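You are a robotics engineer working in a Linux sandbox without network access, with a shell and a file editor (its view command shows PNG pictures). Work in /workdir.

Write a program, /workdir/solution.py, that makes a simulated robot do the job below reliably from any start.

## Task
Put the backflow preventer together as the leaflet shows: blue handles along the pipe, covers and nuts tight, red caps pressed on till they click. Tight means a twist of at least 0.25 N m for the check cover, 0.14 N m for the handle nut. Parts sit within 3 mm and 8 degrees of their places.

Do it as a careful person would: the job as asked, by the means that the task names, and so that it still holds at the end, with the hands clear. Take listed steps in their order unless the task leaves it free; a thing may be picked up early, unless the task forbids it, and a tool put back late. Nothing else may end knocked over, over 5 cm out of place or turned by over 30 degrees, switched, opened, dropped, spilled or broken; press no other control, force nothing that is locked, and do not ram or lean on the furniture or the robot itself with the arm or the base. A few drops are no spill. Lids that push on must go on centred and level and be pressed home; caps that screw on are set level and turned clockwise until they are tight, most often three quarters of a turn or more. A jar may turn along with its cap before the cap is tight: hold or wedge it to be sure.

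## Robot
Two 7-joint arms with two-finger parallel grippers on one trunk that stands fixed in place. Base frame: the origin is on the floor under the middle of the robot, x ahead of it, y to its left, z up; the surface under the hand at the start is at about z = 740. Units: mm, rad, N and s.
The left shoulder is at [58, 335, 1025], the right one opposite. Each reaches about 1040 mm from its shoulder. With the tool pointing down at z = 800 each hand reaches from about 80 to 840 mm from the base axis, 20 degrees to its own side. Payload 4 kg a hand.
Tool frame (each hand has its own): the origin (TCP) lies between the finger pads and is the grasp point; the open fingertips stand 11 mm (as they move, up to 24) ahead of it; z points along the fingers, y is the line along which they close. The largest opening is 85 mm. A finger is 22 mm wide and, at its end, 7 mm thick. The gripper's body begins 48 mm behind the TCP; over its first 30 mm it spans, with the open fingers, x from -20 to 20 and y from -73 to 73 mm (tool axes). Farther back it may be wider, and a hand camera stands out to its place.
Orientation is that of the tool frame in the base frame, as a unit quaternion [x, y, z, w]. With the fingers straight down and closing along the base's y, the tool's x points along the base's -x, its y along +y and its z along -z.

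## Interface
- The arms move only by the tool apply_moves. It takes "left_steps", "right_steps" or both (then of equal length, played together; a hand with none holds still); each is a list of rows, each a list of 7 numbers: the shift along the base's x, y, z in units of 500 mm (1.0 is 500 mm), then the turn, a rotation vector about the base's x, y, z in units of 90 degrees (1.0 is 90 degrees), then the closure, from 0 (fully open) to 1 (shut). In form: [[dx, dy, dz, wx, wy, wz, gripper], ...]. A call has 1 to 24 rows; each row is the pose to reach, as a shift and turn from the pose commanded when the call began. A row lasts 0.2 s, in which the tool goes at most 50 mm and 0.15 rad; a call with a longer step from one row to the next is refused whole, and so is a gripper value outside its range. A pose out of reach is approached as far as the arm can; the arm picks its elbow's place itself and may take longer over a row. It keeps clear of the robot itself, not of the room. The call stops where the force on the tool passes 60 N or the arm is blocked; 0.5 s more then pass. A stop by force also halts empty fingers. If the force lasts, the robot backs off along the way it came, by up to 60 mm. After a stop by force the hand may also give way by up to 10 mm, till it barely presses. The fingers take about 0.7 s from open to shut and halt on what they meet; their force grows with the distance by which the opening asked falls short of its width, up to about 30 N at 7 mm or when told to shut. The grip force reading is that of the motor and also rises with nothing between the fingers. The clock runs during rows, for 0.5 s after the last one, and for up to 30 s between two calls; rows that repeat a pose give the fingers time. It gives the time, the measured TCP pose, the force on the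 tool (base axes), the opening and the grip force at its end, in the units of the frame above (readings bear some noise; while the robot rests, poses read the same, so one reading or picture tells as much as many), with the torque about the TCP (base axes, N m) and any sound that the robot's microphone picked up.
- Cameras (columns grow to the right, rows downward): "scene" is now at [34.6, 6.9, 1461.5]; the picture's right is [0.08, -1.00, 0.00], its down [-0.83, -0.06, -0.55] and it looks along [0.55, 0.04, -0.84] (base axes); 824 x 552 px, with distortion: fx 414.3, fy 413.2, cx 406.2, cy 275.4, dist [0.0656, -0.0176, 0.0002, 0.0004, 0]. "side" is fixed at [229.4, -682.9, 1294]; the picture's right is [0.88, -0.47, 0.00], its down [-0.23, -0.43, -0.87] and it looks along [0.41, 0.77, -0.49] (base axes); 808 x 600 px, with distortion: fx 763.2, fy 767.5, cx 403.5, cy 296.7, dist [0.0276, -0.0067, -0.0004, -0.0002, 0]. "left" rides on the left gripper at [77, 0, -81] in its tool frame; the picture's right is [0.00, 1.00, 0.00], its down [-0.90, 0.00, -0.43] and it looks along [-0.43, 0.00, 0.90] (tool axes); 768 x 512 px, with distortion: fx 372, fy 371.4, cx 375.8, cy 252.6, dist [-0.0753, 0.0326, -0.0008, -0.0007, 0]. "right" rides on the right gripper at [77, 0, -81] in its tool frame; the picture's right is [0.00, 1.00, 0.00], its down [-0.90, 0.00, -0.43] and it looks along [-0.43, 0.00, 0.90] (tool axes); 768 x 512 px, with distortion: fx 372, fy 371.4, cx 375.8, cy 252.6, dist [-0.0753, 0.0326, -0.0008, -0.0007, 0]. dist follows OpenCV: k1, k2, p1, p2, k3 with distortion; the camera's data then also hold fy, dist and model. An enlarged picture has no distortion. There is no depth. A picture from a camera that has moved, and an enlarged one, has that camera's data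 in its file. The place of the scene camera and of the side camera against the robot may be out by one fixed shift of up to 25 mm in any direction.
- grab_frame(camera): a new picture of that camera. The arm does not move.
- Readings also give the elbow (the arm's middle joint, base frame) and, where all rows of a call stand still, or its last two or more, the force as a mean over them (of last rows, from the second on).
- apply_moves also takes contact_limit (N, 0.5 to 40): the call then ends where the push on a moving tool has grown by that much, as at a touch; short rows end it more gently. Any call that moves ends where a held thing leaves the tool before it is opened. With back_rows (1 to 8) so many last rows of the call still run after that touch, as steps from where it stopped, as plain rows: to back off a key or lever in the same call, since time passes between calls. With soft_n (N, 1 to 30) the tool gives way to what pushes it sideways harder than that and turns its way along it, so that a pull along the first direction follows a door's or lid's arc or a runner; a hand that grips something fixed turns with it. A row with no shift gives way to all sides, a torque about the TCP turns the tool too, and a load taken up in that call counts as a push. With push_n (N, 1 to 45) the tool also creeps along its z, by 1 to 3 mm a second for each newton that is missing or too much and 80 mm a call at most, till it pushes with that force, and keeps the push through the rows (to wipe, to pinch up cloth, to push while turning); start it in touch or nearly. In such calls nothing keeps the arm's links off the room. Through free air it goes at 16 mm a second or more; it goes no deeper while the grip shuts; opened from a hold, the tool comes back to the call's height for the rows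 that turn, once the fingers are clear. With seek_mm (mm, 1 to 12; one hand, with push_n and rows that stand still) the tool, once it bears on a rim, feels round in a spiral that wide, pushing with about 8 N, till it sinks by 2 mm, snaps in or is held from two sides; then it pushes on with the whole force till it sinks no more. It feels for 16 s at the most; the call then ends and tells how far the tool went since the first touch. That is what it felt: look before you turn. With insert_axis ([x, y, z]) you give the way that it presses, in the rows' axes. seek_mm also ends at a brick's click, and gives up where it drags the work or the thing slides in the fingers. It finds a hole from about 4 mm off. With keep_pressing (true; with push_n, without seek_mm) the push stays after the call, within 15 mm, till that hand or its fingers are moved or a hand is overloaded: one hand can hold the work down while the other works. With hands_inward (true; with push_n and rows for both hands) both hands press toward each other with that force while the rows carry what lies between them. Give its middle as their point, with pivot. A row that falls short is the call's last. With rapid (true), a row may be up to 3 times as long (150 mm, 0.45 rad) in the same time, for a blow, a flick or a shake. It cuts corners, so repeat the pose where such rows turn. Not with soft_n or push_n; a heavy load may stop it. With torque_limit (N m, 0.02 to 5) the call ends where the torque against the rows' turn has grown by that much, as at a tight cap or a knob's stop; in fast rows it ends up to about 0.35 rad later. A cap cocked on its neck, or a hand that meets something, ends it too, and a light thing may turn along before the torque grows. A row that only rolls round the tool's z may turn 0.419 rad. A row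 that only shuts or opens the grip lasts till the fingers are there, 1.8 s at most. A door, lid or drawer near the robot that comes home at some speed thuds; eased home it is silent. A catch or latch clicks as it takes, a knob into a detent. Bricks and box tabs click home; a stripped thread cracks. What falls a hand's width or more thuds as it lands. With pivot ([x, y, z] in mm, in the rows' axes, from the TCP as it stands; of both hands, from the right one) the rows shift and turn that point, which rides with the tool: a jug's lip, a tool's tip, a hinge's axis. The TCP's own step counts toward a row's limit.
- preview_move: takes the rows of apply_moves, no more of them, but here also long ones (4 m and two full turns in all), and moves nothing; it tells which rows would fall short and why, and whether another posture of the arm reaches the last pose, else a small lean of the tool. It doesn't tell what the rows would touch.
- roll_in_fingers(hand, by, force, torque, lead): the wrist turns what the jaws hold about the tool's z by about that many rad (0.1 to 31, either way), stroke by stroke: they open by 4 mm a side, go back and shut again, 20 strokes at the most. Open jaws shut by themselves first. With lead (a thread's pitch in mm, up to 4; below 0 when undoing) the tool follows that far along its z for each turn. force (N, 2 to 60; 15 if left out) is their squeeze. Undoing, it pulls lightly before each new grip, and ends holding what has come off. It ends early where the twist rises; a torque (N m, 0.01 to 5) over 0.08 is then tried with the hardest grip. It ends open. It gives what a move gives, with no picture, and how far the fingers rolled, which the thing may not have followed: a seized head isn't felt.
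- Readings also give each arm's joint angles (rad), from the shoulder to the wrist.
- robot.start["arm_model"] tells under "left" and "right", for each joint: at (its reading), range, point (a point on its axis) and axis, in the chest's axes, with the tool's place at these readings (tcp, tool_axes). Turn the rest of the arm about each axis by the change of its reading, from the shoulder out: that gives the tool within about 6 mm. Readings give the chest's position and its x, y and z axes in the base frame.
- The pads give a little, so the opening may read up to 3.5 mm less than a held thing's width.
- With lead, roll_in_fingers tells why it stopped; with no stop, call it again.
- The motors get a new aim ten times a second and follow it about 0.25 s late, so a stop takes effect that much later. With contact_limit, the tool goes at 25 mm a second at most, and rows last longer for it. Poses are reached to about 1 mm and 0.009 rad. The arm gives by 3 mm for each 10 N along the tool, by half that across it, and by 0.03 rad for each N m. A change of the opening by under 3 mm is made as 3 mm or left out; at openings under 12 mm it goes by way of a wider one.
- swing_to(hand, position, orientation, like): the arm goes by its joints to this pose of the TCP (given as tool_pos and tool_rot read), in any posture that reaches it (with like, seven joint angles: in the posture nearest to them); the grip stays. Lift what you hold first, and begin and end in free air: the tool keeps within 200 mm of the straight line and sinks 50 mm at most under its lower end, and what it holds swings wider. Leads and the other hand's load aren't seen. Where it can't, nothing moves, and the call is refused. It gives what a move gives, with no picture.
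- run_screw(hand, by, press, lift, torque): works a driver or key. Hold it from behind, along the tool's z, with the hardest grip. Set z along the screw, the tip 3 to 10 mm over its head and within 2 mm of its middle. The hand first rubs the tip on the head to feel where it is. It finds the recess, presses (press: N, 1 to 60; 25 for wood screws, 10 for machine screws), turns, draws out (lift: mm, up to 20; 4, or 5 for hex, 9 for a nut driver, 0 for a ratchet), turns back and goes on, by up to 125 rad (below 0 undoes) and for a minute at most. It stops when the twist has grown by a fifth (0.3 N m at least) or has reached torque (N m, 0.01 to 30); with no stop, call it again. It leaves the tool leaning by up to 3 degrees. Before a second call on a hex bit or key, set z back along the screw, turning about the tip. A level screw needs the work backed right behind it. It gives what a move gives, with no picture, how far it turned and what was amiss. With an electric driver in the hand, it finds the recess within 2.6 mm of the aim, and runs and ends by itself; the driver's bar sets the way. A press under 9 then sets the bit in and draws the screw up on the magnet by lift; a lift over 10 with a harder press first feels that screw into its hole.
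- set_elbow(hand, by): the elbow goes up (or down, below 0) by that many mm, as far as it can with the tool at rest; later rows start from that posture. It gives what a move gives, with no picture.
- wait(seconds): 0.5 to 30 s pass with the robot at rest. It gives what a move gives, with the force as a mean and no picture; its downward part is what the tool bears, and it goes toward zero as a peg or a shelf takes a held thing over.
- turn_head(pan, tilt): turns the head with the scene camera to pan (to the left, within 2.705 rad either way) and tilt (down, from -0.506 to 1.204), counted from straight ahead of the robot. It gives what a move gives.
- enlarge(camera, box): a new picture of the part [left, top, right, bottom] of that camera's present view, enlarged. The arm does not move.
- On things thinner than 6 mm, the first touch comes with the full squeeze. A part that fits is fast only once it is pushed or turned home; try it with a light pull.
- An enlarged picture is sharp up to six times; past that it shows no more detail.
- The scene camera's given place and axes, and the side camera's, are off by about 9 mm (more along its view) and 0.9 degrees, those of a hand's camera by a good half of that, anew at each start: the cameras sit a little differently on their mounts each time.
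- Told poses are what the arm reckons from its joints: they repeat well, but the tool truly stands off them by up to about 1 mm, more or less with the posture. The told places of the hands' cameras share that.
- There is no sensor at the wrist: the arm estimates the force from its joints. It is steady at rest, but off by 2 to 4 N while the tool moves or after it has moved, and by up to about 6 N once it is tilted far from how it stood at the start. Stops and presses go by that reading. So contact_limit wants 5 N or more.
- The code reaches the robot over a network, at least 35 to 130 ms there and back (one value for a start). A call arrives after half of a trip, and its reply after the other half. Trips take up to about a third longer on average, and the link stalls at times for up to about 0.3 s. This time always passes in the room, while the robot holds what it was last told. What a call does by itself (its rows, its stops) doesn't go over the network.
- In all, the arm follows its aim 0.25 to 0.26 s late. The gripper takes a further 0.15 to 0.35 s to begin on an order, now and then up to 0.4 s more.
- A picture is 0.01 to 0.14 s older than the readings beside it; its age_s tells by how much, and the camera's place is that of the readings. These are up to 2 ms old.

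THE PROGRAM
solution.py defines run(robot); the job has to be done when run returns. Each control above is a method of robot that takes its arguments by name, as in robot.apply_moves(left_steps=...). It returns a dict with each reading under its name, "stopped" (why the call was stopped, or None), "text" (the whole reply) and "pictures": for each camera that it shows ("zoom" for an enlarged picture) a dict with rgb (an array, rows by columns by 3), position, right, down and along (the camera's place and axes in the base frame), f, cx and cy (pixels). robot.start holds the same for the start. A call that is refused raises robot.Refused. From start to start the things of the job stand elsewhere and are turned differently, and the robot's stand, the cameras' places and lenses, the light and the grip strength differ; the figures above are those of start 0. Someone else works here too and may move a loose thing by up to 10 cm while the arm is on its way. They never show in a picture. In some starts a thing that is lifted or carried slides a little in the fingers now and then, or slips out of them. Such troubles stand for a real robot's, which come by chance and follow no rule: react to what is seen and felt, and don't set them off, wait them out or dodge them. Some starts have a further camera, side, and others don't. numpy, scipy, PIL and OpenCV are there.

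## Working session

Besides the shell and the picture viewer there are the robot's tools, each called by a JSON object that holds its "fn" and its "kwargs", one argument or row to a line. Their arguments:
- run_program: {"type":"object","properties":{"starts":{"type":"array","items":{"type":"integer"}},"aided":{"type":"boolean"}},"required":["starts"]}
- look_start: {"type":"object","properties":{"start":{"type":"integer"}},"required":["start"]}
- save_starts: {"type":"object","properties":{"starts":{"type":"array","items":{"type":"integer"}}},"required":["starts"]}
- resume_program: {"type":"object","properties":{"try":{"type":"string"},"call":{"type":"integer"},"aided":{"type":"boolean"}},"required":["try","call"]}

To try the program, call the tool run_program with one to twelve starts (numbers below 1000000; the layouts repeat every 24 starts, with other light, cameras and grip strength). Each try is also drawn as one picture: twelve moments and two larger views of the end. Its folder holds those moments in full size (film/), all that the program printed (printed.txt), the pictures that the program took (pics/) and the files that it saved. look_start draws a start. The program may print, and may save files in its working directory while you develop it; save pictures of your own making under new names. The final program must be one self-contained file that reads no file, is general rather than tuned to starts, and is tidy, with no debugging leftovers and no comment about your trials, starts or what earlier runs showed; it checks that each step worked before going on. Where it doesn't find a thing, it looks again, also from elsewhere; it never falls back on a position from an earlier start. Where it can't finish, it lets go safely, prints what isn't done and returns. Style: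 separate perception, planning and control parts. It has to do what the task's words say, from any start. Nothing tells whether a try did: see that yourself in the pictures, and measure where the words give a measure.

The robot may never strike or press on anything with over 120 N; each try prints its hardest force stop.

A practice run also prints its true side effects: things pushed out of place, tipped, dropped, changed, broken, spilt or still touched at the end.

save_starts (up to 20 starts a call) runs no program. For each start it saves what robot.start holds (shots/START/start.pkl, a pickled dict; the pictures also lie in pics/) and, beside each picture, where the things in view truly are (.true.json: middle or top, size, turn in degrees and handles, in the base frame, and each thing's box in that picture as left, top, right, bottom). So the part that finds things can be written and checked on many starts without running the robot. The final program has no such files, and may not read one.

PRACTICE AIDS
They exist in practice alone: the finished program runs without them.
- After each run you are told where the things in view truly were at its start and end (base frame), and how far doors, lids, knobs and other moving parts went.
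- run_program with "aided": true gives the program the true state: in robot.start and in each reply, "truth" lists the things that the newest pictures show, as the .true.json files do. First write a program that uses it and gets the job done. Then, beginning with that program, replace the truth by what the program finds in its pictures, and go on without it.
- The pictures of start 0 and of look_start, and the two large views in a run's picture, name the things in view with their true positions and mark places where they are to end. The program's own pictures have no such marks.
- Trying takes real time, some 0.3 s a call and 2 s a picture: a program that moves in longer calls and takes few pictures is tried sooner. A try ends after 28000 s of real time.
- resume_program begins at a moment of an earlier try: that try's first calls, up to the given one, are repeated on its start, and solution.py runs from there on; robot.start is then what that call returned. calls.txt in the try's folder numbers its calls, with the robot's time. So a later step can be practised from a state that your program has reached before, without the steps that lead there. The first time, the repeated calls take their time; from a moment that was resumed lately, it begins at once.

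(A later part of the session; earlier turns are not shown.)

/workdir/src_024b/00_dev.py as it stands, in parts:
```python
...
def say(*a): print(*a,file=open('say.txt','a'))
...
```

```bash
cd /workdir && grep -n -i -A28 "gasket" e8.py | head -70; for r in runs/010_start18 runs/010_start23 runs/012_start18 runs/014_start18; do echo "## $r"; grep -a -i -A26 gasket $r/say.txt | cut -c1-190 | head -30; done
```

```text
41:    H.grip(w-{'gasket':{9:3,18:5,23:8,3:4}[N],'spring':3}.get(name,8)); H.close_up(c,75)
42-    H.move(shifted(H.aim,25*UP),step=4); H.close_up(c+25*UP,75)
43-    return inverse(g)@G
44-def hover(H,B,name,spot,held,gap=6):
45-    kind,w,zt,entry,final,h=SPEC[name]
46-    P=apply(B,[*spot,entry+gap]); m=mid(H,P)
47-    yaw=heading(B[:3,0])+np.pi/2*(name!='handle'); yaw+=np.pi*round((m+.8-yaw)/np.pi)
48-    go(H,pose(P-tool_rot(yaw)@held[:3,3],tool_rot(yaw)),930)
49-    for k in range(2):
50-        T=H.pose; z=H.close_up(apply(T@held,[0,0,0]),90); wide=H.picture()
51-        z0=View.__new__(View); z0.__dict__.update(z.__dict__); z0.tool=np.eye(4)
52-        r=fit_shape(kind.shape,held,[z0],[1.5,.5,.7,.01,.03,.02] if name!='spring' else [.1,.1,.1,.001,.001,.001],[2,1,.6,.3],stance=0)
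53-        say('held',r.pose[:3,3]-held[:3,3],np.degrees(rotvec_of(r.pose[:3,:3]@held[:3,:3].T)),r.match)
54-        rb=fit_shape(BODY,B,[wide,z],[2,2,1,.002,.002,.01],[2,1,.6,.4],hiders=[(kind.shape,T@r.pose)],stance=0)
55-        say('body',rb.pose[:3,3]-B[:3,3],rb.match)
56-        d=apply(rb.pose,[*spot,0])-apply(T@r.pose,[0,0,0]); d[2]=0; say('correct',d)
57-        LOG[-1]['fits']=LOG[-2]['fits']=[(name,T@r.pose),('body',rb.pose)]
58-        H.move(shifted(H.aim,d))
59-    return r.pose,rb.pose
60-def height(H,B,held): return apply(inverse(B)@H.pose@held,[0,0,0])
61-def leave(H,B,name,spot):
62-    H.grip(SPEC[name][1]+10); H.move(shifted(H.aim,30*UP),step=8); H.grip(85); H.close_up(apply(B,[*spot,80]),90)
63-def press(H,B,spot,top,op,force):
64-    H.asked=op; go(H,pose(apply(B,[*spot,top+fingertip(op)+12]),H.aim[:3,:3])); H.feel(-25*UP,5)
65-    say('touch',apply(inverse(B),H.pose[:3,3])-fingertip(op)*UP)
66-    for f in force:
67-        H.play([H.aim]*6,push_n=f); say('pushed',f,apply(inverse(B),H.pose[:3,3])-fingertip(op)*UP)
68-    H.move(shifted(H.aim,40*UP)); H.grip(85); H.close_up(apply(B,[*spot,80]),90)
69-def run(robot):
--
74:    for name,spot in [('cap',near(COCKS))]+[(n,near(CHAMBERS)) for n in ('seat','poppet','spring','gasket','cover')]+[(n,near(STEMS)) for n in ('handle','nut')]:
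75-      try:
76-        G=None
77-        if name=='cap':
78-            p=np.array(nut)+[-30,30,0]; go(H,station(p,0,260)); v=H.picture(); f=v.rgb.astype(int)
79-            n,lab,st,ce=cv2.connectedComponentsWithStats(((f[...,0]>2.3*f[...,1])&(f[...,0]>90)).astype(np.uint8))
80-            ps=[v.on_level(c,757) for c,s in zip(ce[1:],st[1:]) if 200<s[4]<1500]; say('caps',ps)
81-            G=pose(min(ps,key=lambda q:length(q-p))-8*UP)
82-        held=pick(H,th,name,G); held,B=hover(H,B,name,spot,held)
83-        kind,w,zt,entry,final,h=SPEC[name]
84-        H.feel(-(entry+6-final+2)*UP,6,2); say('got',height(H,B,held)-[*spot,0]); H.close_up(apply(B,[*spot,80]),90)
85-        if name in('cover','nut'):
86-            H.play([H.aim]*5,push_n=6); say('got',height(H,B,held)-[*spot,0])
87-            for k in range(3):
88-                rep=H.use('roll_in_fingers',by=12.0,force=25,torque=0.4 if name=='cover' else 0.2,lead=1.5 if name=='cover' else 1.25)
89-                say('got',height(H,B,held)-[*spot,0]); H.close_up(apply(B,[*spot,80]),90)
90-        elif name!='spring':
91-            H.play([H.aim]*5,push_n=10); say('got',height(H,B,held)-[*spot,0])
92-        leave(H,B,name,spot)
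93-        if name=='cap': press(H,B,spot,82,0,[10,20,30,45])
94-        if name=='seat': press(H,B,spot,100,26,[10,30])
95-      except Setback as e: say('SETBACK',e); H.grip(min(H.opening+10,85)); H.move(shifted(H.aim,60*UP))
96-    park(H)
97-  finally: save()
## runs/010_start18
===== gasket
  .181 278.7  right_s=12 [619.7, -211.8, 857.9] F[-0.2, 0.9, 0.9] T-0.12 o85.2/0.0 q[-0.6, 1.1, 1.4] stops so far: 1
  .183 282.5  right_s=15 [627.9, -198.8, 859.2] F[-0.5, 0.9, 2.1] T-0.13 o85.2/0.1 q[-0.9, 1.3, 2.5] stops so far: 1
fit [ 614.82 -200.87  758.92] [-0.18 -0.87 -0.33] 0.6129590547159515
  .185 288.3  right_s=23 [621.0, -200.3, 858.7] F[-0.9, 0.2, 1.1] T-0.05 o59.1/0.1 q[-0.3, 1.1, 0.1] stops so far: 1
  .186 293.6  right_s=23 [615.3, -201.3, 795.9] F[-1.2, -0.5, 1.5] T-0.15 o59.1/0.1 q[0.3, 0.9, -1.9] stops so far: 1
  .187 295.2  right_s=5 [615.1, -201.2, 780.8] F[-0.9, 0.3, 2.1] T-0.03 o59.1/0.1 q[0.3, 0.9, -1.9] stops so far: 1
  .189 297.3  right_s=2 [615.1, -201.3, 780.7] F[-1.0, 0.2, 2.0] T-0.02 o45.2/5.8 q[0.3, 0.9, -1.9] stops so far: 1
  .191 298.6  right_s=7 [615.3, -201.3, 794.7] F[-1.4, 0.2, 1.4] T-0.17 o42.8/0.0 q[0.3, 0.9, -1.9] stops so far: 1 stopped in row 3 (right hand): the held thing left the tool; the commanded
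SETBACK stopped in row 3 (right hand): the held thing left the tool; the commanded pose is now the measured one
  .192 300.0  right_s=2 [615.4, -201.4, 794.8] F[-1.4, 0.2, 1.3] T-0.17 o52.8/0.2 q[0.3, 0.9, -1.9] stops so far: 1
  .193 301.4  right_s=4 [614.9, -201.2, 854.9] F[-0.9, 1.1, 1.6] T-0.2 o52.8/0.0 q[0.3, 1.1, -1.9] stops so far: 1
===== cover
  .194 306.9  right_s=24 [617.9, -264.1, 899.5] F[-0.9, 1.0, 1.0] T-0.12 o84.8/0.1 q[-0.3, 1.2, 0.5] stops so far: 1
  .195 309.7  right_s=11 [617.8, -287.2, 866.5] F[-0.8, -1.7, 1.8] T-0.14 o84.8/0.0 q[-0.6, 1.1, 1.4] stops so far: 1
  .197 313.5  right_s=15 [628.1, -275.4, 866.8] F[0.4, 0.1, 0.4] T-0.23 o84.8/0.1 q[-0.9, 1.2, 2.5] stops so far: 1
fit [ 614.87 -275.83  748.35] [-0.13 -0.83 -1.5 ] 0.6615810548323091
  .199 317.7  right_s=14 [614.8, -275.9, 821.6] F[-0.1, 0.4, 1.8] T-0.01 o46.0/0.0 q[-0.6, 1.0, 1.6] stops so far: 1
  .200 319.6  right_s=6 [615.2, -276.0, 798.8] F[-0.6, -0.7, 1.4] T-0.03 o46.0/0.0 q[-0.6, 1.0, 1.6] stops so far: 1
  .202 321.6  right_s=2 [615.5, -276.0, 799.2] F[-0.6, -0.7, 1.1] T-0.03 o32.0/28.7 q[-0.6, 1.0, 1.6] stops so far: 1
  .204 323.8  right_s=7 [615.3, -275.6, 823.9] F[-0.7, 0.6, -1.9] T-0.24 o32.0/28.7 q[-0.6, 1.0, 1.6] stops so far: 1
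  .205 327.3  right_s=14 [455.7, -28.2, 897.9] F[2.2, 0.5, 4.1] T-0.19 o32.0/29.0 q[-0.7, 1.1, 1.1] stops so far: 1
held [-0.01 -1.2  -0.09] [-1.28 -0.4   1.56] 0.7774645282478572
body [-0.   -0.01  0.16] 0.24390957174771763
correct [0.12 0.04 0.  ]
  .208 328.9  right_s=3 [455.4, -28.4, 898.0] F[2.0, 0.5, 4.6] T-0.17 o32.0/28.4 q[-0.7, 1.1, 1.1] stops so far: 1
held [-0.02 -1.19 -0.09] [-1.3  -0.41  1.6 ] 0.7784129092006623
## runs/010_start23
===== gasket
  .186 297.4  right_s=9 [621.3, -111.2, 859.0] F[0.1, -0.3, 0.6] T-0.03 o85.2/0.1 q[-0.5, 1.2, 1.5] stops so far: 4
  .188 301.1  right_s=15 [627.2, -96.8, 858.7] F[1.0, -1.8, 1.7] T0.03 o85.2/0.0 q[-0.8, 1.3, 2.6] stops so far: 4
fit [614.39 -99.6  758.62] [-0.61  0.4  -0.63] 0.025512005817922904
  .190 306.8  right_s=23 [620.0, -97.9, 859.0] F[-0.4, 1.0, 2.7] T-0.15 o59.1/0.1 q[-0.2, 1.1, 0.2] stops so far: 4
  .191 311.2  right_s=19 [614.4, -99.6, 795.4] F[0.8, -0.7, 1.5] T-0.06 o59.1/0.1 q[0.3, 1.0, -1.4] stops so far: 4
  .192 312.8  right_s=5 [614.8, -99.5, 780.5] F[-0.5, -1.3, 4.0] T0.04 o59.1/0.1 q[0.3, 1.0, -1.4] stops so far: 4
  .194 314.7  right_s=2 [614.9, -99.5, 780.6] F[-0.3, -1.2, 3.7] T0.14 o44.4/0.0 q[0.3, 1.0, -1.4] stops so far: 4
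  .196 316.8  right_s=7 [614.8, -99.7, 805.4] F[1.3, 1.1, -0.4] T0.02 o44.4/0.0 q[0.3, 1.0, -1.4] stops so far: 4
  .197 322.2  right_s=24 [520.3, -72.6, 930.4] F[1.1, -0.1, 2.8] T0.02 o44.4/0.0 q[-0.3, 1.2, 0.6] stops so far: 4
  .198 325.6  right_s=14 [472.9, -58.1, 862.9] F[1.4, -1.8, 2.5] T-0.06 o44.4/0.1 q[-0.6, 1.0, 1.6] stops so far: 4
held [ 0.09  0.1  -0.39] [-0.15  1.05  0.31] 0.15781025651596714
body [ 0.37 -0.12  0.94] 0.1599680414517856
correct [ 1.51 -2.4   0.  ]
  .201 327.1  right_s=3 [474.5, -60.2, 862.9] F[0.9, -0.3, 2.2] T-0.1 o44.4/0.0 q[-0.6, 1.0, 1.6] stops so far: 4
held [ 1.05 -0.    0.33] [-0.44  0.05 -0.01] 0.1562287348924488
body [ 0.74 -0.17  0.86] 0.16034324039808232
correct [ 1.08 -0.82  0.  ]
  .204 328.6  right_s=3 [475.6, -61.2, 862.8] F[0.7, -0.6, 2.9] T-0.05 o44.4/0.0 q[-0.6, 1.0, 1.6] stops so far: 4
  .205 331.0  contact=6 right_s=9 [475.3, -61.0, 845.6] F[0.2, -0.3, 2.7] T0.01 o44.4/0.1 q[-0.6, 0.9, 1.5] stops so far: 4
got [ 1.02  1.59 79.76]
  .207 332.7  push_n=10 right_s=5 [476.3, -59.9, 844.5] F[-0.7, 0.0, 9.5] T-0.09 o44.7/0.8 q[-0.6, 0.9, 1.5] stops so far: 4
got [-0.68  1.79 78.68]
  .208 334.5  right_s=2 [476.0, -60.1, 844.8] F[-0.1, -0.3, 2.2] T0.08 o55.2/0.1 q[-0.6, 0.9, 1.5] stops so far: 4
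  .209 336.3  right_s=6 [475.6, -61.1, 870.1] F[0.3, 0.0, 1.6] T0.05 o55.2/0.1 q[-0.6, 1.0, 1.6] stops so far: 4
  .210 337.9  right_s=2 [475.5, -61.1, 869.9] F[0.6, 0.3, 1.9] T-0.09 o85.2/0.0 q[-0.6, 1.0, 1.6] stops so far: 4
===== cover
## runs/012_start18
===== gasket
  .149 241.2  right_s=14 [619.5, -212.2, 858.5] F[-0.8, 0.3, 1.2] T-0.18 o85.2/0.0 q[-0.6, 1.1, 1.4]
  .151 244.9  right_s=15 [627.9, -198.8, 858.4] F[-1.6, -0.2, 1.1] T0.0 o85.2/0.1 q[-0.9, 1.2, 2.5]
fit [ 614.89 -199.92  760.4 ] [-0.11  0.08  1.15] 0.6267702646476218
  .153 250.9  right_s=23 [620.9, -199.3, 859.4] F[-0.4, 0.0, 1.1] T-0.15 o59.1/0.1 q[-0.2, 1.1, 0.1]
  .154 256.2  right_s=23 [614.3, -200.0, 797.7] F[-0.9, 0.1, 1.6] T-0.13 o59.1/0.0 q[0.3, 0.9, -1.8]
  .155 257.8  right_s=5 [614.9, -200.1, 782.1] F[-1.5, 0.4, 2.3] T-0.04 o59.1/0.0 q[0.3, 0.9, -1.8]
  .157 259.9  right_s=2 [615.1, -200.1, 782.4] F[-1.3, 0.2, 1.1] T-0.06 o45.2/16.8 q[0.3, 0.9, -1.8]
  .159 261.1  right_s=9 [615.1, -200.3, 791.3] F[-0.9, 1.0, 1.3] T-0.2 o38.7/0.1 q[0.3, 0.9, -1.8] stopped in row 3 (right hand): the held thing left the tool; the commanded pose is now the 
SETBACK stopped in row 3 (right hand): the held thing left the tool; the commanded pose is now the measured one
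  .160 262.5  right_s=2 [615.0, -200.5, 791.2] F[-1.1, 0.9, 1.5] T-0.19 o48.8/0.0 q[0.3, 0.9, -1.8]
  .161 264.0  right_s=4 [615.5, -200.0, 851.2] F[-0.3, 0.6, 1.8] T-0.17 o48.8/0.1 q[0.4, 1.1, -1.9]
===== cover
  .162 269.4  right_s=24 [617.1, -264.1, 899.9] F[0.8, 1.4, 0.9] T-0.13 o85.2/0.1 q[-0.3, 1.1, 0.6]
  .163 272.3  right_s=11 [617.5, -287.5, 866.6] F[0.0, -0.3, 1.5] T-0.14 o85.2/0.1 q[-0.5, 1.1, 1.4]
  .165 276.0  right_s=15 [627.5, -275.2, 866.7] F[-0.8, 0.6, 1.7] T-0.11 o85.2/0.0 q[-0.8, 1.2, 2.6]
fit [ 614.97 -275.07  749.44] [-0.03 -0.07 -0.41] 0.6812765663670243
  .167 280.2  right_s=14 [614.8, -274.8, 823.0] F[-0.3, 0.6, 0.5] T-0.12 o45.2/0.0 q[-0.5, 1.0, 1.6]
  .168 282.1  right_s=6 [614.8, -274.8, 799.9] F[-0.4, -0.6, 0.6] T-0.06 o45.2/0.0 q[-0.5, 1.0, 1.6]
  .170 283.7  right_s=2 [615.2, -275.6, 800.0] F[-0.7, 0.1, 0.7] T-0.1 o32.0/24.1 q[-0.5, 1.0, 1.6]
  .172 286.3  right_s=9 [615.0, -275.0, 825.2] F[-1.0, 1.4, -1.6] T-0.34 o32.0/23.6 q[-0.6, 1.0, 1.6]
  .174 290.2  right_s=16 [437.8, 74.4, 896.3] F[-1.1, 1.5, -0.9] T-0.14 o32.0/24.2 q[-0.5, 1.2, 0.7]
held [0.22 0.01 0.09] [ 0.31 -0.53 -0.3 ] 0.76925848204281
body [-0.06  0.11  0.17] 0.650524909256756
correct [ 0.43 -0.31  0.  ]
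  .177 291.9  right_s=3 [439.0, 74.5, 896.4] F[-1.1, -0.2, -1.3] T-0.16 o32.0/24.2 q[-0.5, 1.2, 0.7]
held [0.22 0.01 0.08] [ 0.32 -0.53 -0.32] 0.7648843978001495
## runs/014_start18
===== gasket
  .108 176.5  right_s=14 [619.7, -211.8, 858.3] F[-0.1, 0.3, 1.3] T-0.15 o84.8/0.0 q[-0.6, 1.1, 1.4]
  .110 180.2  right_s=15 [627.7, -198.3, 858.5] F[-0.9, -0.6, 1.0] T-0.17 o84.8/0.1 q[-0.9, 1.2, 2.6]
fit [ 614.71 -200.1   760.51] [-0.29 -0.1   1.26] 0.625935640880744
  .112 186.2  right_s=23 [620.3, -199.6, 858.8] F[-0.4, 0.5, 2.2] T-0.1 o60.1/0.2 q[-0.2, 1.1, 0.2]
  .113 191.5  right_s=23 [614.1, -200.2, 797.3] F[-0.4, -0.3, 0.9] T-0.23 o60.1/0.0 q[0.4, 0.9, -1.8]
  .114 193.3  right_s=6 [615.0, -200.1, 778.8] F[-0.3, 1.1, 1.4] T-0.15 o60.1/0.0 q[0.3, 0.9, -1.8]
  .116 195.1  right_s=2 [615.1, -200.0, 779.0] F[-0.4, 1.2, 1.4] T-0.15 o45.2/13.8 q[0.3, 0.9, -1.8]
  .118 196.5  right_s=11 [614.7, -199.9, 790.3] F[-1.3, 0.1, 1.7] T-0.29 o39.6/0.0 q[0.4, 0.9, -1.8] stopped in row 5 (right hand): the held thing left the tool; the commanded pose is now th
SETBACK stopped in row 5 (right hand): the held thing left the tool; the commanded pose is now the measured one
  .119 198.0  right_s=2 [614.6, -199.9, 790.3] F[-1.2, 0.1, 1.5] T-0.29 o49.7/0.2 q[0.4, 0.9, -1.8]
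  .120 199.4  right_s=4 [615.0, -199.8, 850.8] F[-1.0, 0.7, 0.9] T-0.2 o49.7/0.0 q[0.4, 1.1, -1.9]
===== cover
  .121 204.9  right_s=24 [617.0, -264.0, 900.5] F[-0.6, 1.0, 1.1] T-0.09 o85.2/0.1 q[-0.3, 1.1, 0.6]
  .122 207.7  right_s=11 [618.0, -287.4, 866.4] F[0.0, -0.1, 0.9] T-0.12 o85.2/0.0 q[-0.5, 1.1, 1.5]
  .124 211.5  right_s=15 [627.6, -275.3, 866.4] F[-0.2, -0.1, 1.1] T-0.06 o85.2/0.1 q[-0.8, 1.2, 2.6]
fit [ 614.72 -275.09  749.58] [-0.28 -0.09 -0.27] 0.6745431060469936
  .126 215.7  right_s=14 [614.3, -274.8, 823.8] F[-1.8, -0.3, 1.0] T-0.2 o45.2/0.0 q[-0.5, 1.0, 1.6]
  .127 217.6  right_s=6 [615.2, -275.2, 800.0] F[0.0, -0.4, 1.9] T-0.05 o45.2/0.1 q[-0.5, 1.0, 1.6]
  .129 219.2  right_s=2 [615.0, -274.8, 800.0] F[-1.0, 0.3, 1.5] T-0.08 o32.0/24.3 q[-0.5, 1.0, 1.6]
  .131 222.2  right_s=11 [614.7, -275.3, 825.1] F[-0.5, -0.1, -1.0] T-0.1 o32.0/24.2 q[-0.5, 1.0, 1.6]
  .133 226.2  right_s=16 [439.0, 73.8, 896.7] F[-0.1, 0.3, -0.8] T-0.11 o32.0/23.8 q[-0.5, 1.2, 0.7]
held [ 0.86  0.2  -0.36] [ 0.37 -0.19 -0.15] 0.7912183580956845
body [ 0.12  0.09 -0.13] 0.6602687328923849
correct [ 0.23 -0.65  0.  ]
  .136 227.8  right_s=3 [439.0, 73.8, 896.8] F[0.0, 0.4, -0.8] T-0.1 o32.0/23.3 q[-0.5, 1.2, 0.7]
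held [ 0.88  0.2  -0.36] [ 0.35 -0.14 -0.18] 0.7975998209025073
```

```bash
cd /workdir && cat > blocks.py <<'E'
import glob,re,sys
# blocks.py kind regex runs...
kind,pat=sys.argv[1:3]
for r in sys.argv[3:]:
  for f in sorted(glob.glob('runs/%s*/say.txt'%r)):
    t=open(f,errors='ignore').read()
    for blk in t.split('===== ')[1:]:
        if blk.startswith(kind) and re.search(pat,blk):
            print('##',f[5:-8],blk.split('\n')[0][:50])
            ls=[re.sub(r' +',' ',l) for l in blk.split('\n')[1:] if re.match(r'plan|last|load|lowered|eased|SETBACK|  at place|inspect',l)]
            i=max([k for k,l in enumerate(ls) if l.startswith('plan')]+[1])
            print('   '+'\n   '.join(l[:130] for l in ls[i-1:i+3]+[l for l in ls[i+3:] if not l.startswith(('load','inspect'))]))
E
python3 blocks.py poppet 'tilt (9|10|11)\d?\d?\.\d match' 023 024 026
```

```text
## 023_start26 poppet left (-42, 0) [438.24 561.29 773.17] 528.3
   inspect poppet [435.26 569.95 751.39] moved [ -2.97 8.66 -21.79] foot 740.8 tilt 104.7 match 0.61 out 0.83
   plan (-80, 39, 2) w 9 cost 11.6 lean 25 -> (-42, 0) cost 43.3 drop 3.5 lean 80
   last look match 0.60 all 0.62 [ 0.08 -0.07 0.24]
   load poppet shift [0.19 1.01 0.07] turn [-0.08 0.13 1.07] match 0.52 0.52
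   lowered short 20.03 [-0.09 0.42]
   lowered short 0.29 [0.5 0.13]
    at place poppet [-0.09 -0.04 0.18] tilt 0.5 yaw 59 match 0.87 HOME
## 024_start28 poppet right (-42, 0) [530.  -7. 751.] 664.9 real 
   inspect poppet [530.14 -7.89 751.21] moved [ 0.14 -0.5 0.39] foot 740.7 tilt 104.9 match 0.59 out 0.83
   plan (-80, 39, 2) w 9 cost 17.7 lean 25 -> (-42, 0) cost 43.6 drop 3.5 lean 80
   last look match 0.59 all 0.59 [-0.02 -0.02 0.17]
   load poppet shift [0.25 1.42 0.05] turn [-0.2 0.2 1.7] match 0.52
   lowered short -0.41 [-0.38 -0.09]
    at place poppet [-0.12 0.03 0.05] tilt 0.2 yaw 0 match 0.84 HOME
## 026_start52 poppet left (42, 0) [531.  -8. 751.] 530.2 real 62
   inspect poppet [530.23 -8.07 749.94] moved [-0.47 -0.31 -0.91] foot 739.5 tilt 104.8 match 0.61 out 0.82
   plan (-80, 39, 2) w 9 cost 35.2 lean 25 -> (42, 0) cost 43.4 drop 3.5 lean 80
   last look match 0.66 all 0.62 [-0.03 -0.23 0.21]
   load poppet shift [1.02 0.1 0.13] turn [-0. 0. 0.] match 0.56
   lowered short 0.38 [0.23 0.47]
    at place poppet [-0.06 -0.07 -0.01] tilt 0.6 yaw -0 match 0.76 HOME
## 026_start56 poppet left (-42, 0) [446. 359. 750.] 439.1 real 5
   inspect poppet [446.63 359.53 750.87] moved [0.23 0.28 1.21] foot 740.3 tilt 104.7 match 0.62 out 0.84
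   plan (90, 39, 2) w 9 cost 7.9 lean 15 -> (-42, 0) cost 57.4 drop 6.6 lean 90
   last look match 0.81 all 0.64 [-0.24 -0.16 -0.1 ]
   load poppet shift [0.93 0.05 0.34] turn [ 0. -0.4 -0. ] match 0.77
   lowered short -0.01 [0.27 0.27]
    at place poppet [ 0.04 -0.25 -0.64] tilt 0.8 yaw 1 match 0.80 HOME
## 026_start62 poppet left (42, 0) [440. 367. 751.] 424.0 real 51
   inspect poppet [440.66 366.84 752.85] moved [ 0.43 -0.48 2.21] foot 742.3 tilt 104.8 match 0.62 out 0.81
   plan (90, 39, 2) w 9 cost 28.3 lean 21 -> (42, 0) cost 54.5 drop 3.3 lean 90
   last look match 0.84 all 0.64 [-0.3 0.19 -0.27]
   SETBACK poppet Setback the fingers did not close on the poppet as planned
## 026_start62 poppet left (42, 0) [441. 367. 753.] 465.2 real 54
   inspect poppet [434.65 350.93 746.72] moved [ -6.01 -15.91 -6.13] foot 734.8 tilt 99.7 match 0.02 out 0.03
   inspect poppet [434.32 351.85 752.05] moved [ -6.34 -14.99 -0.8 ] foot 740.0 tilt 99.2 match 0.00 out 0.01
   SETBACK poppet Missing the poppet is not where it was seen
## 026_start62 poppet left (-42, 0) [419. 327. 751.] 513.9 real 6
   inspect poppet [419.8 326.3 752.88] moved [ 0.52 -0.34 1.9 ] foot 742.5 tilt 105.3 match 0.60 out 0.81
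   plan (70, 39, 2) w 9 cost 19.1 lean 35 -> (-42, 0) cost 33.9 drop 3.4 lean 70
   last look match 0.84 all 0.62 [-0.03 0.26 -0.6 ]
   load poppet shift [ 1.35 -0.12 0.62] turn [0. 0.2 0.2] match 0.55
   lowered short 20.49 [-0.01 -0.41]
   lowered short 0.29 [-0.24 -0.24]
    at place poppet [0.36 0.3 0.15] tilt 0.5 yaw -1 match 0.68 HOME
## 026_start64 poppet left (42, 0) [603. 141. 758.] 446.3 real 55
   inspect poppet [603.63 140.32 752.03] moved [ 0.29 -1.05 -6.21] foot 741.4 tilt 104.5 match 0.67 out 0.62
   plan (-80, 39, 2) w 9 cost 10.4 lean 24 -> (42, 0) cost 43.4 drop 3.5 lean 80
   last look match 0.63 all 0.66 [-0.09 -0.06 0.05]
   SETBACK poppet Missing the poppet is not in the hand
## 026_start64 poppet left (42, 0) [591.  72. 749.] 518.2 real 64
   inspect poppet [592.24 73.22 752. ] moved [1.15 1.63 2.59] foot 741.6 tilt 105.2 match 0.59 out 0.72
   plan (-80, 39, 2) w 9 cost 10.2 lean 25 -> (42, 0) cost 43.4 drop 3.5 lean 80
   last look match 0.60 all 0.59 [ 0.04 -0. 0.17]
   load poppet shift [ 0.15 -0.6 0.12] turn [ 0. -0.2 -1. ] match 0.49
   lowered short 19.57 [ 0.15 -0.36]
   lowered short 18.92 [0.13 0.01]
   lowered short 19.36 [ 0.49 -0.37]
   lowered short 19.18 [ 0.57 -0.33]
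   SETBACK poppet Setback the poppet does not go in
    at place poppet [-0.03 -0.73 -2.06] tilt 1.5 yaw 1 match 0.15 no
    at place poppet [-0.3 0.24 18.91] tilt 11.2 yaw -152 match 0.00 no
## 026_start64 poppet right (42, 0) [ 449. -141.  755.] 616.8 rea
   inspect poppet [ 444.09 -134.5 751.8 ] moved [-4.63 6.55 -3.53] foot 741.3 tilt 105.1 match 0.62 out 0.77
   plan (-80, 39, 2) w 9 cost 10.6 lean 25 -> (42, 0) cost 43.4 drop 3.5 lean 80
   last look match 0.59 all 0.61 [0.13 0.05 0.21]
   load poppet shift [ 0.14 -0.72 0.1 ] turn [ 0. -0.1 -1. ] match 0.50
   lowered short -0.02 [0.07 0.3 ]
    at place poppet [0.12 0.05 0.42] tilt 1.0 yaw 1 match 0.91 HOME
```

```bash
cd /workdir && cat > t_feet.py <<'E'
import glob,re,sys,numpy as np
for r in sys.argv[1:]:
  for f in sorted(glob.glob('runs/%s*/say.txt'%r)):
    t=open(f,errors='ignore').read()
    for side in ('left','right'):
        cal=re.findall(r'calibrate %s \[([^\]]*)\].*match \S+ \[([^\]]*)\]'%side,t)
        if not cal: continue
        d=[];b=[]
        for blk in t.split('===== ')[1:]:
            k,s=blk.split()[:2]
            if s!=side: continue
            m=re.findall(r'foot (\S*) tilt (\S*) match (\S*)',blk.split('\nplan')[0])
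            b+=[float(z)-740 for z in re.findall(r' z (\S*) match',blk)[-1:]]
            if m and float(m[-1][2])>.4 and k not in('gasket','nut'):
                z=float(m[-1][0]); e=z-740 if z<744.5 else z-749
                d.append('%s%s%+.1f'%(k[0],'_' if z<744.5 else '',e))
        print(f[5:-8],side[0],'z%+.1f'%(float(cal[-1][0].split()[2])-740),'mz',cal[-1][1].split()[2],'body %+.1f'%np.mean(b or [0]),' '.join(d))
E
python3 t_feet.py 024 026
```

```text
024_start28 l z-0.1 mz -0.1 body -0.2 c-0.3 s+0.4 p_-0.2
024_start28 r z-0.4 mz -3.81 body -0.4 c-0.4 c_+0.1 c_-0.1 c_+0.3 c_+0.1 c_+0.1 c_+0.0 c_+0.1 c_+0.0 c_+0.3 c_-0.1 c_+0.3 c_+0.0 c_+0.1 c_+0.0 c_+0.2 s+0.3 p_+0.7 h-0.1
024_start31 l z-0.4 mz 4.92 body -0.6 c-0.7 s_+0.1 p_-0.5 s+0.0 c-0.2 h_+0.0 h_-0.4
024_start31 r z-0.5 mz 0.98 body +0.0 c_-0.3
024_start33 l z-0.1 mz -2.73 body -0.0 c-0.1 s_+0.6 p+0.1 s_+0.0 c+0.3 h_-0.2
024_start33 r z-0.0 mz -1.92 body -0.2 c+0.5 c-0.2 s+0.6 p+4.3 s_+0.0 c+0.7 h+1.2
024_start39 l z+0.5 mz 10.57 body +0.5 c+0.4 s_+1.0 p+0.4 s+0.0 c+0.7 h+0.7
024_start39 r z+0.0 mz -6.42 body +0.0 c+0.4 c+0.7 s_+1.0 p+4.4 s_+0.0 c+0.6 h+1.6
024_start42 l z+0.2 mz 4.29 body +0.3 c+0.3 s_+0.9 p_+0.3 s_+0.0 c_+0.4 h_+1.2
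024_start42 r z-0.3 mz -1.15 body -0.3 c-0.4 c-0.5 c+0.1 s+0.4 p+4.1 s_+0.0 c+0.0 h+0.8
024_start46 l z+0.8 mz -4.75 body +0.9 c+1.0 c+0.5 s_+1.5 p_+0.8 c+0.8 h_+1.2
024_start46 r z-0.3 mz 10.44 body -0.1 c-0.5 c-0.4 s+0.3 p_+1.2 s_+0.0 c-0.2 h-0.3
026_start48 l z+0.7 mz 7.45 body +0.7 c+0.7 s+1.3 p_+0.7 s_+0.6 c+0.8 h_+0.6
026_start48 r z-0.5 mz -4.96 body -0.6 c-0.3 c-0.1 c+0.3 s+0.1 p+4.0 s_-0.5 c-0.1 h_+0.8 h_-0.7
026_start52 l z-1.5 mz -4.91 body -1.5 c+0.0 s+0.0 p_+0.0 p_-0.5 s_-1.7 s_-1.8 s_-2.0 s_-2.2 s_-1.7 s_-1.4 s_-2.1 s_-1.5 s_-1.4 s_-1.7 s_-2.0 s_-1.5 s_-2.6 s_-1.4 s_-1.9 s_-1.6 c+0.0 c_+0.0 c_+0.0 c_+0.0 c_+0.0 c_+0.0 c_+0.0 c_+0.0 h_+0.0 h_+0.0 h_+0.0
026_start52 r z-0.2 mz 14.42 body -0.3 c-0.2 c_-0.1 c_+0.1 s+0.2 c+0.2 h+0.1
026_start55 l z-0.5 mz -7.32 body -0.7 c-0.5 s_-0.1 p_+0.0 s+0.0 c-0.4 h_+0.0 h_-0.5
026_start55 r z-1.4 mz 3.66 body -1.4 c_+0.0 c_+0.0 c_+0.0 c+0.0 s+0.0 p+2.7 s+0.0 c+0.0 h+0.0
026_start56 l z-0.8 mz -5.87 body -0.6 c+0.0 s_+0.0 s_+0.0 p_+0.3 s+0.0 c+0.0 h-0.6
026_start56 r z-0.2 mz -5.62 body -0.2 c-0.1 c+0.2 p+4.3 s_-0.5 c+0.4 h+1.1
026_start62 l z+1.4 mz -4.4 body +1.3 c_+1.5 s+1.9 p_+2.3 p_+2.5 s_+1.5 s_+1.1 s_+1.6 s_+1.5 s_+1.1 s_+1.3 s_+1.3 s_+0.9 s_+1.5 s_+1.2 s_+1.2 s_+1.2 s_+1.2 s_+1.1 s_+1.1 c_+1.1 c_+1.5 c_+1.3 c_+1.4 c_+1.4 c_+1.4 c+1.3 h+1.5
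026_start62 r z+0.0 mz -3.75 body -0.2 c+0.6 c+0.2 s_+1.0 p+0.2 s_+0.2 c+0.5 h+0.7
026_start64 l z+0.2 mz 2.9 body +0.3 c_+0.7 s_+0.6 p_+1.4 p_+1.6 s_-0.2 s_+0.2 s_-0.1 s_+0.2 s_+0.1 s_+0.4 s_+0.8 s_+0.5 s_+0.6 s_+0.1 s_+0.2 s_-0.3 s_-0.8 c+0.0 h+0.6
026_start64 r z-0.2 mz -2.94 body -0.5 c-0.2 c+0.0 s+0.2 p+3.9 p_+1.3 s_-0.6 c+0.1 h+0.9
026_start66 l z-0.3 mz 3.52 body -0.4 c-0.4 s_+0.2 p_-0.5 s_-0.1 c_-0.1 h_+0.8
026_start66 r z-0.8 mz -4.14 body -0.6 c+0.0 c-0.2 s-0.1 p+3.7 s_-0.4 c-0.4 h+0.0
026_start67 l z-0.2 mz 0.46 body -0.3 c_+0.3 s_+0.2 p-0.3 s_+0.1 c-0.1 h+0.2
026_start67 r z-0.1 mz -4.23 body -0.2 c+0.6 c+0.0 s+0.6 p+4.4 s-0.6 c+0.4 h+0.7
```

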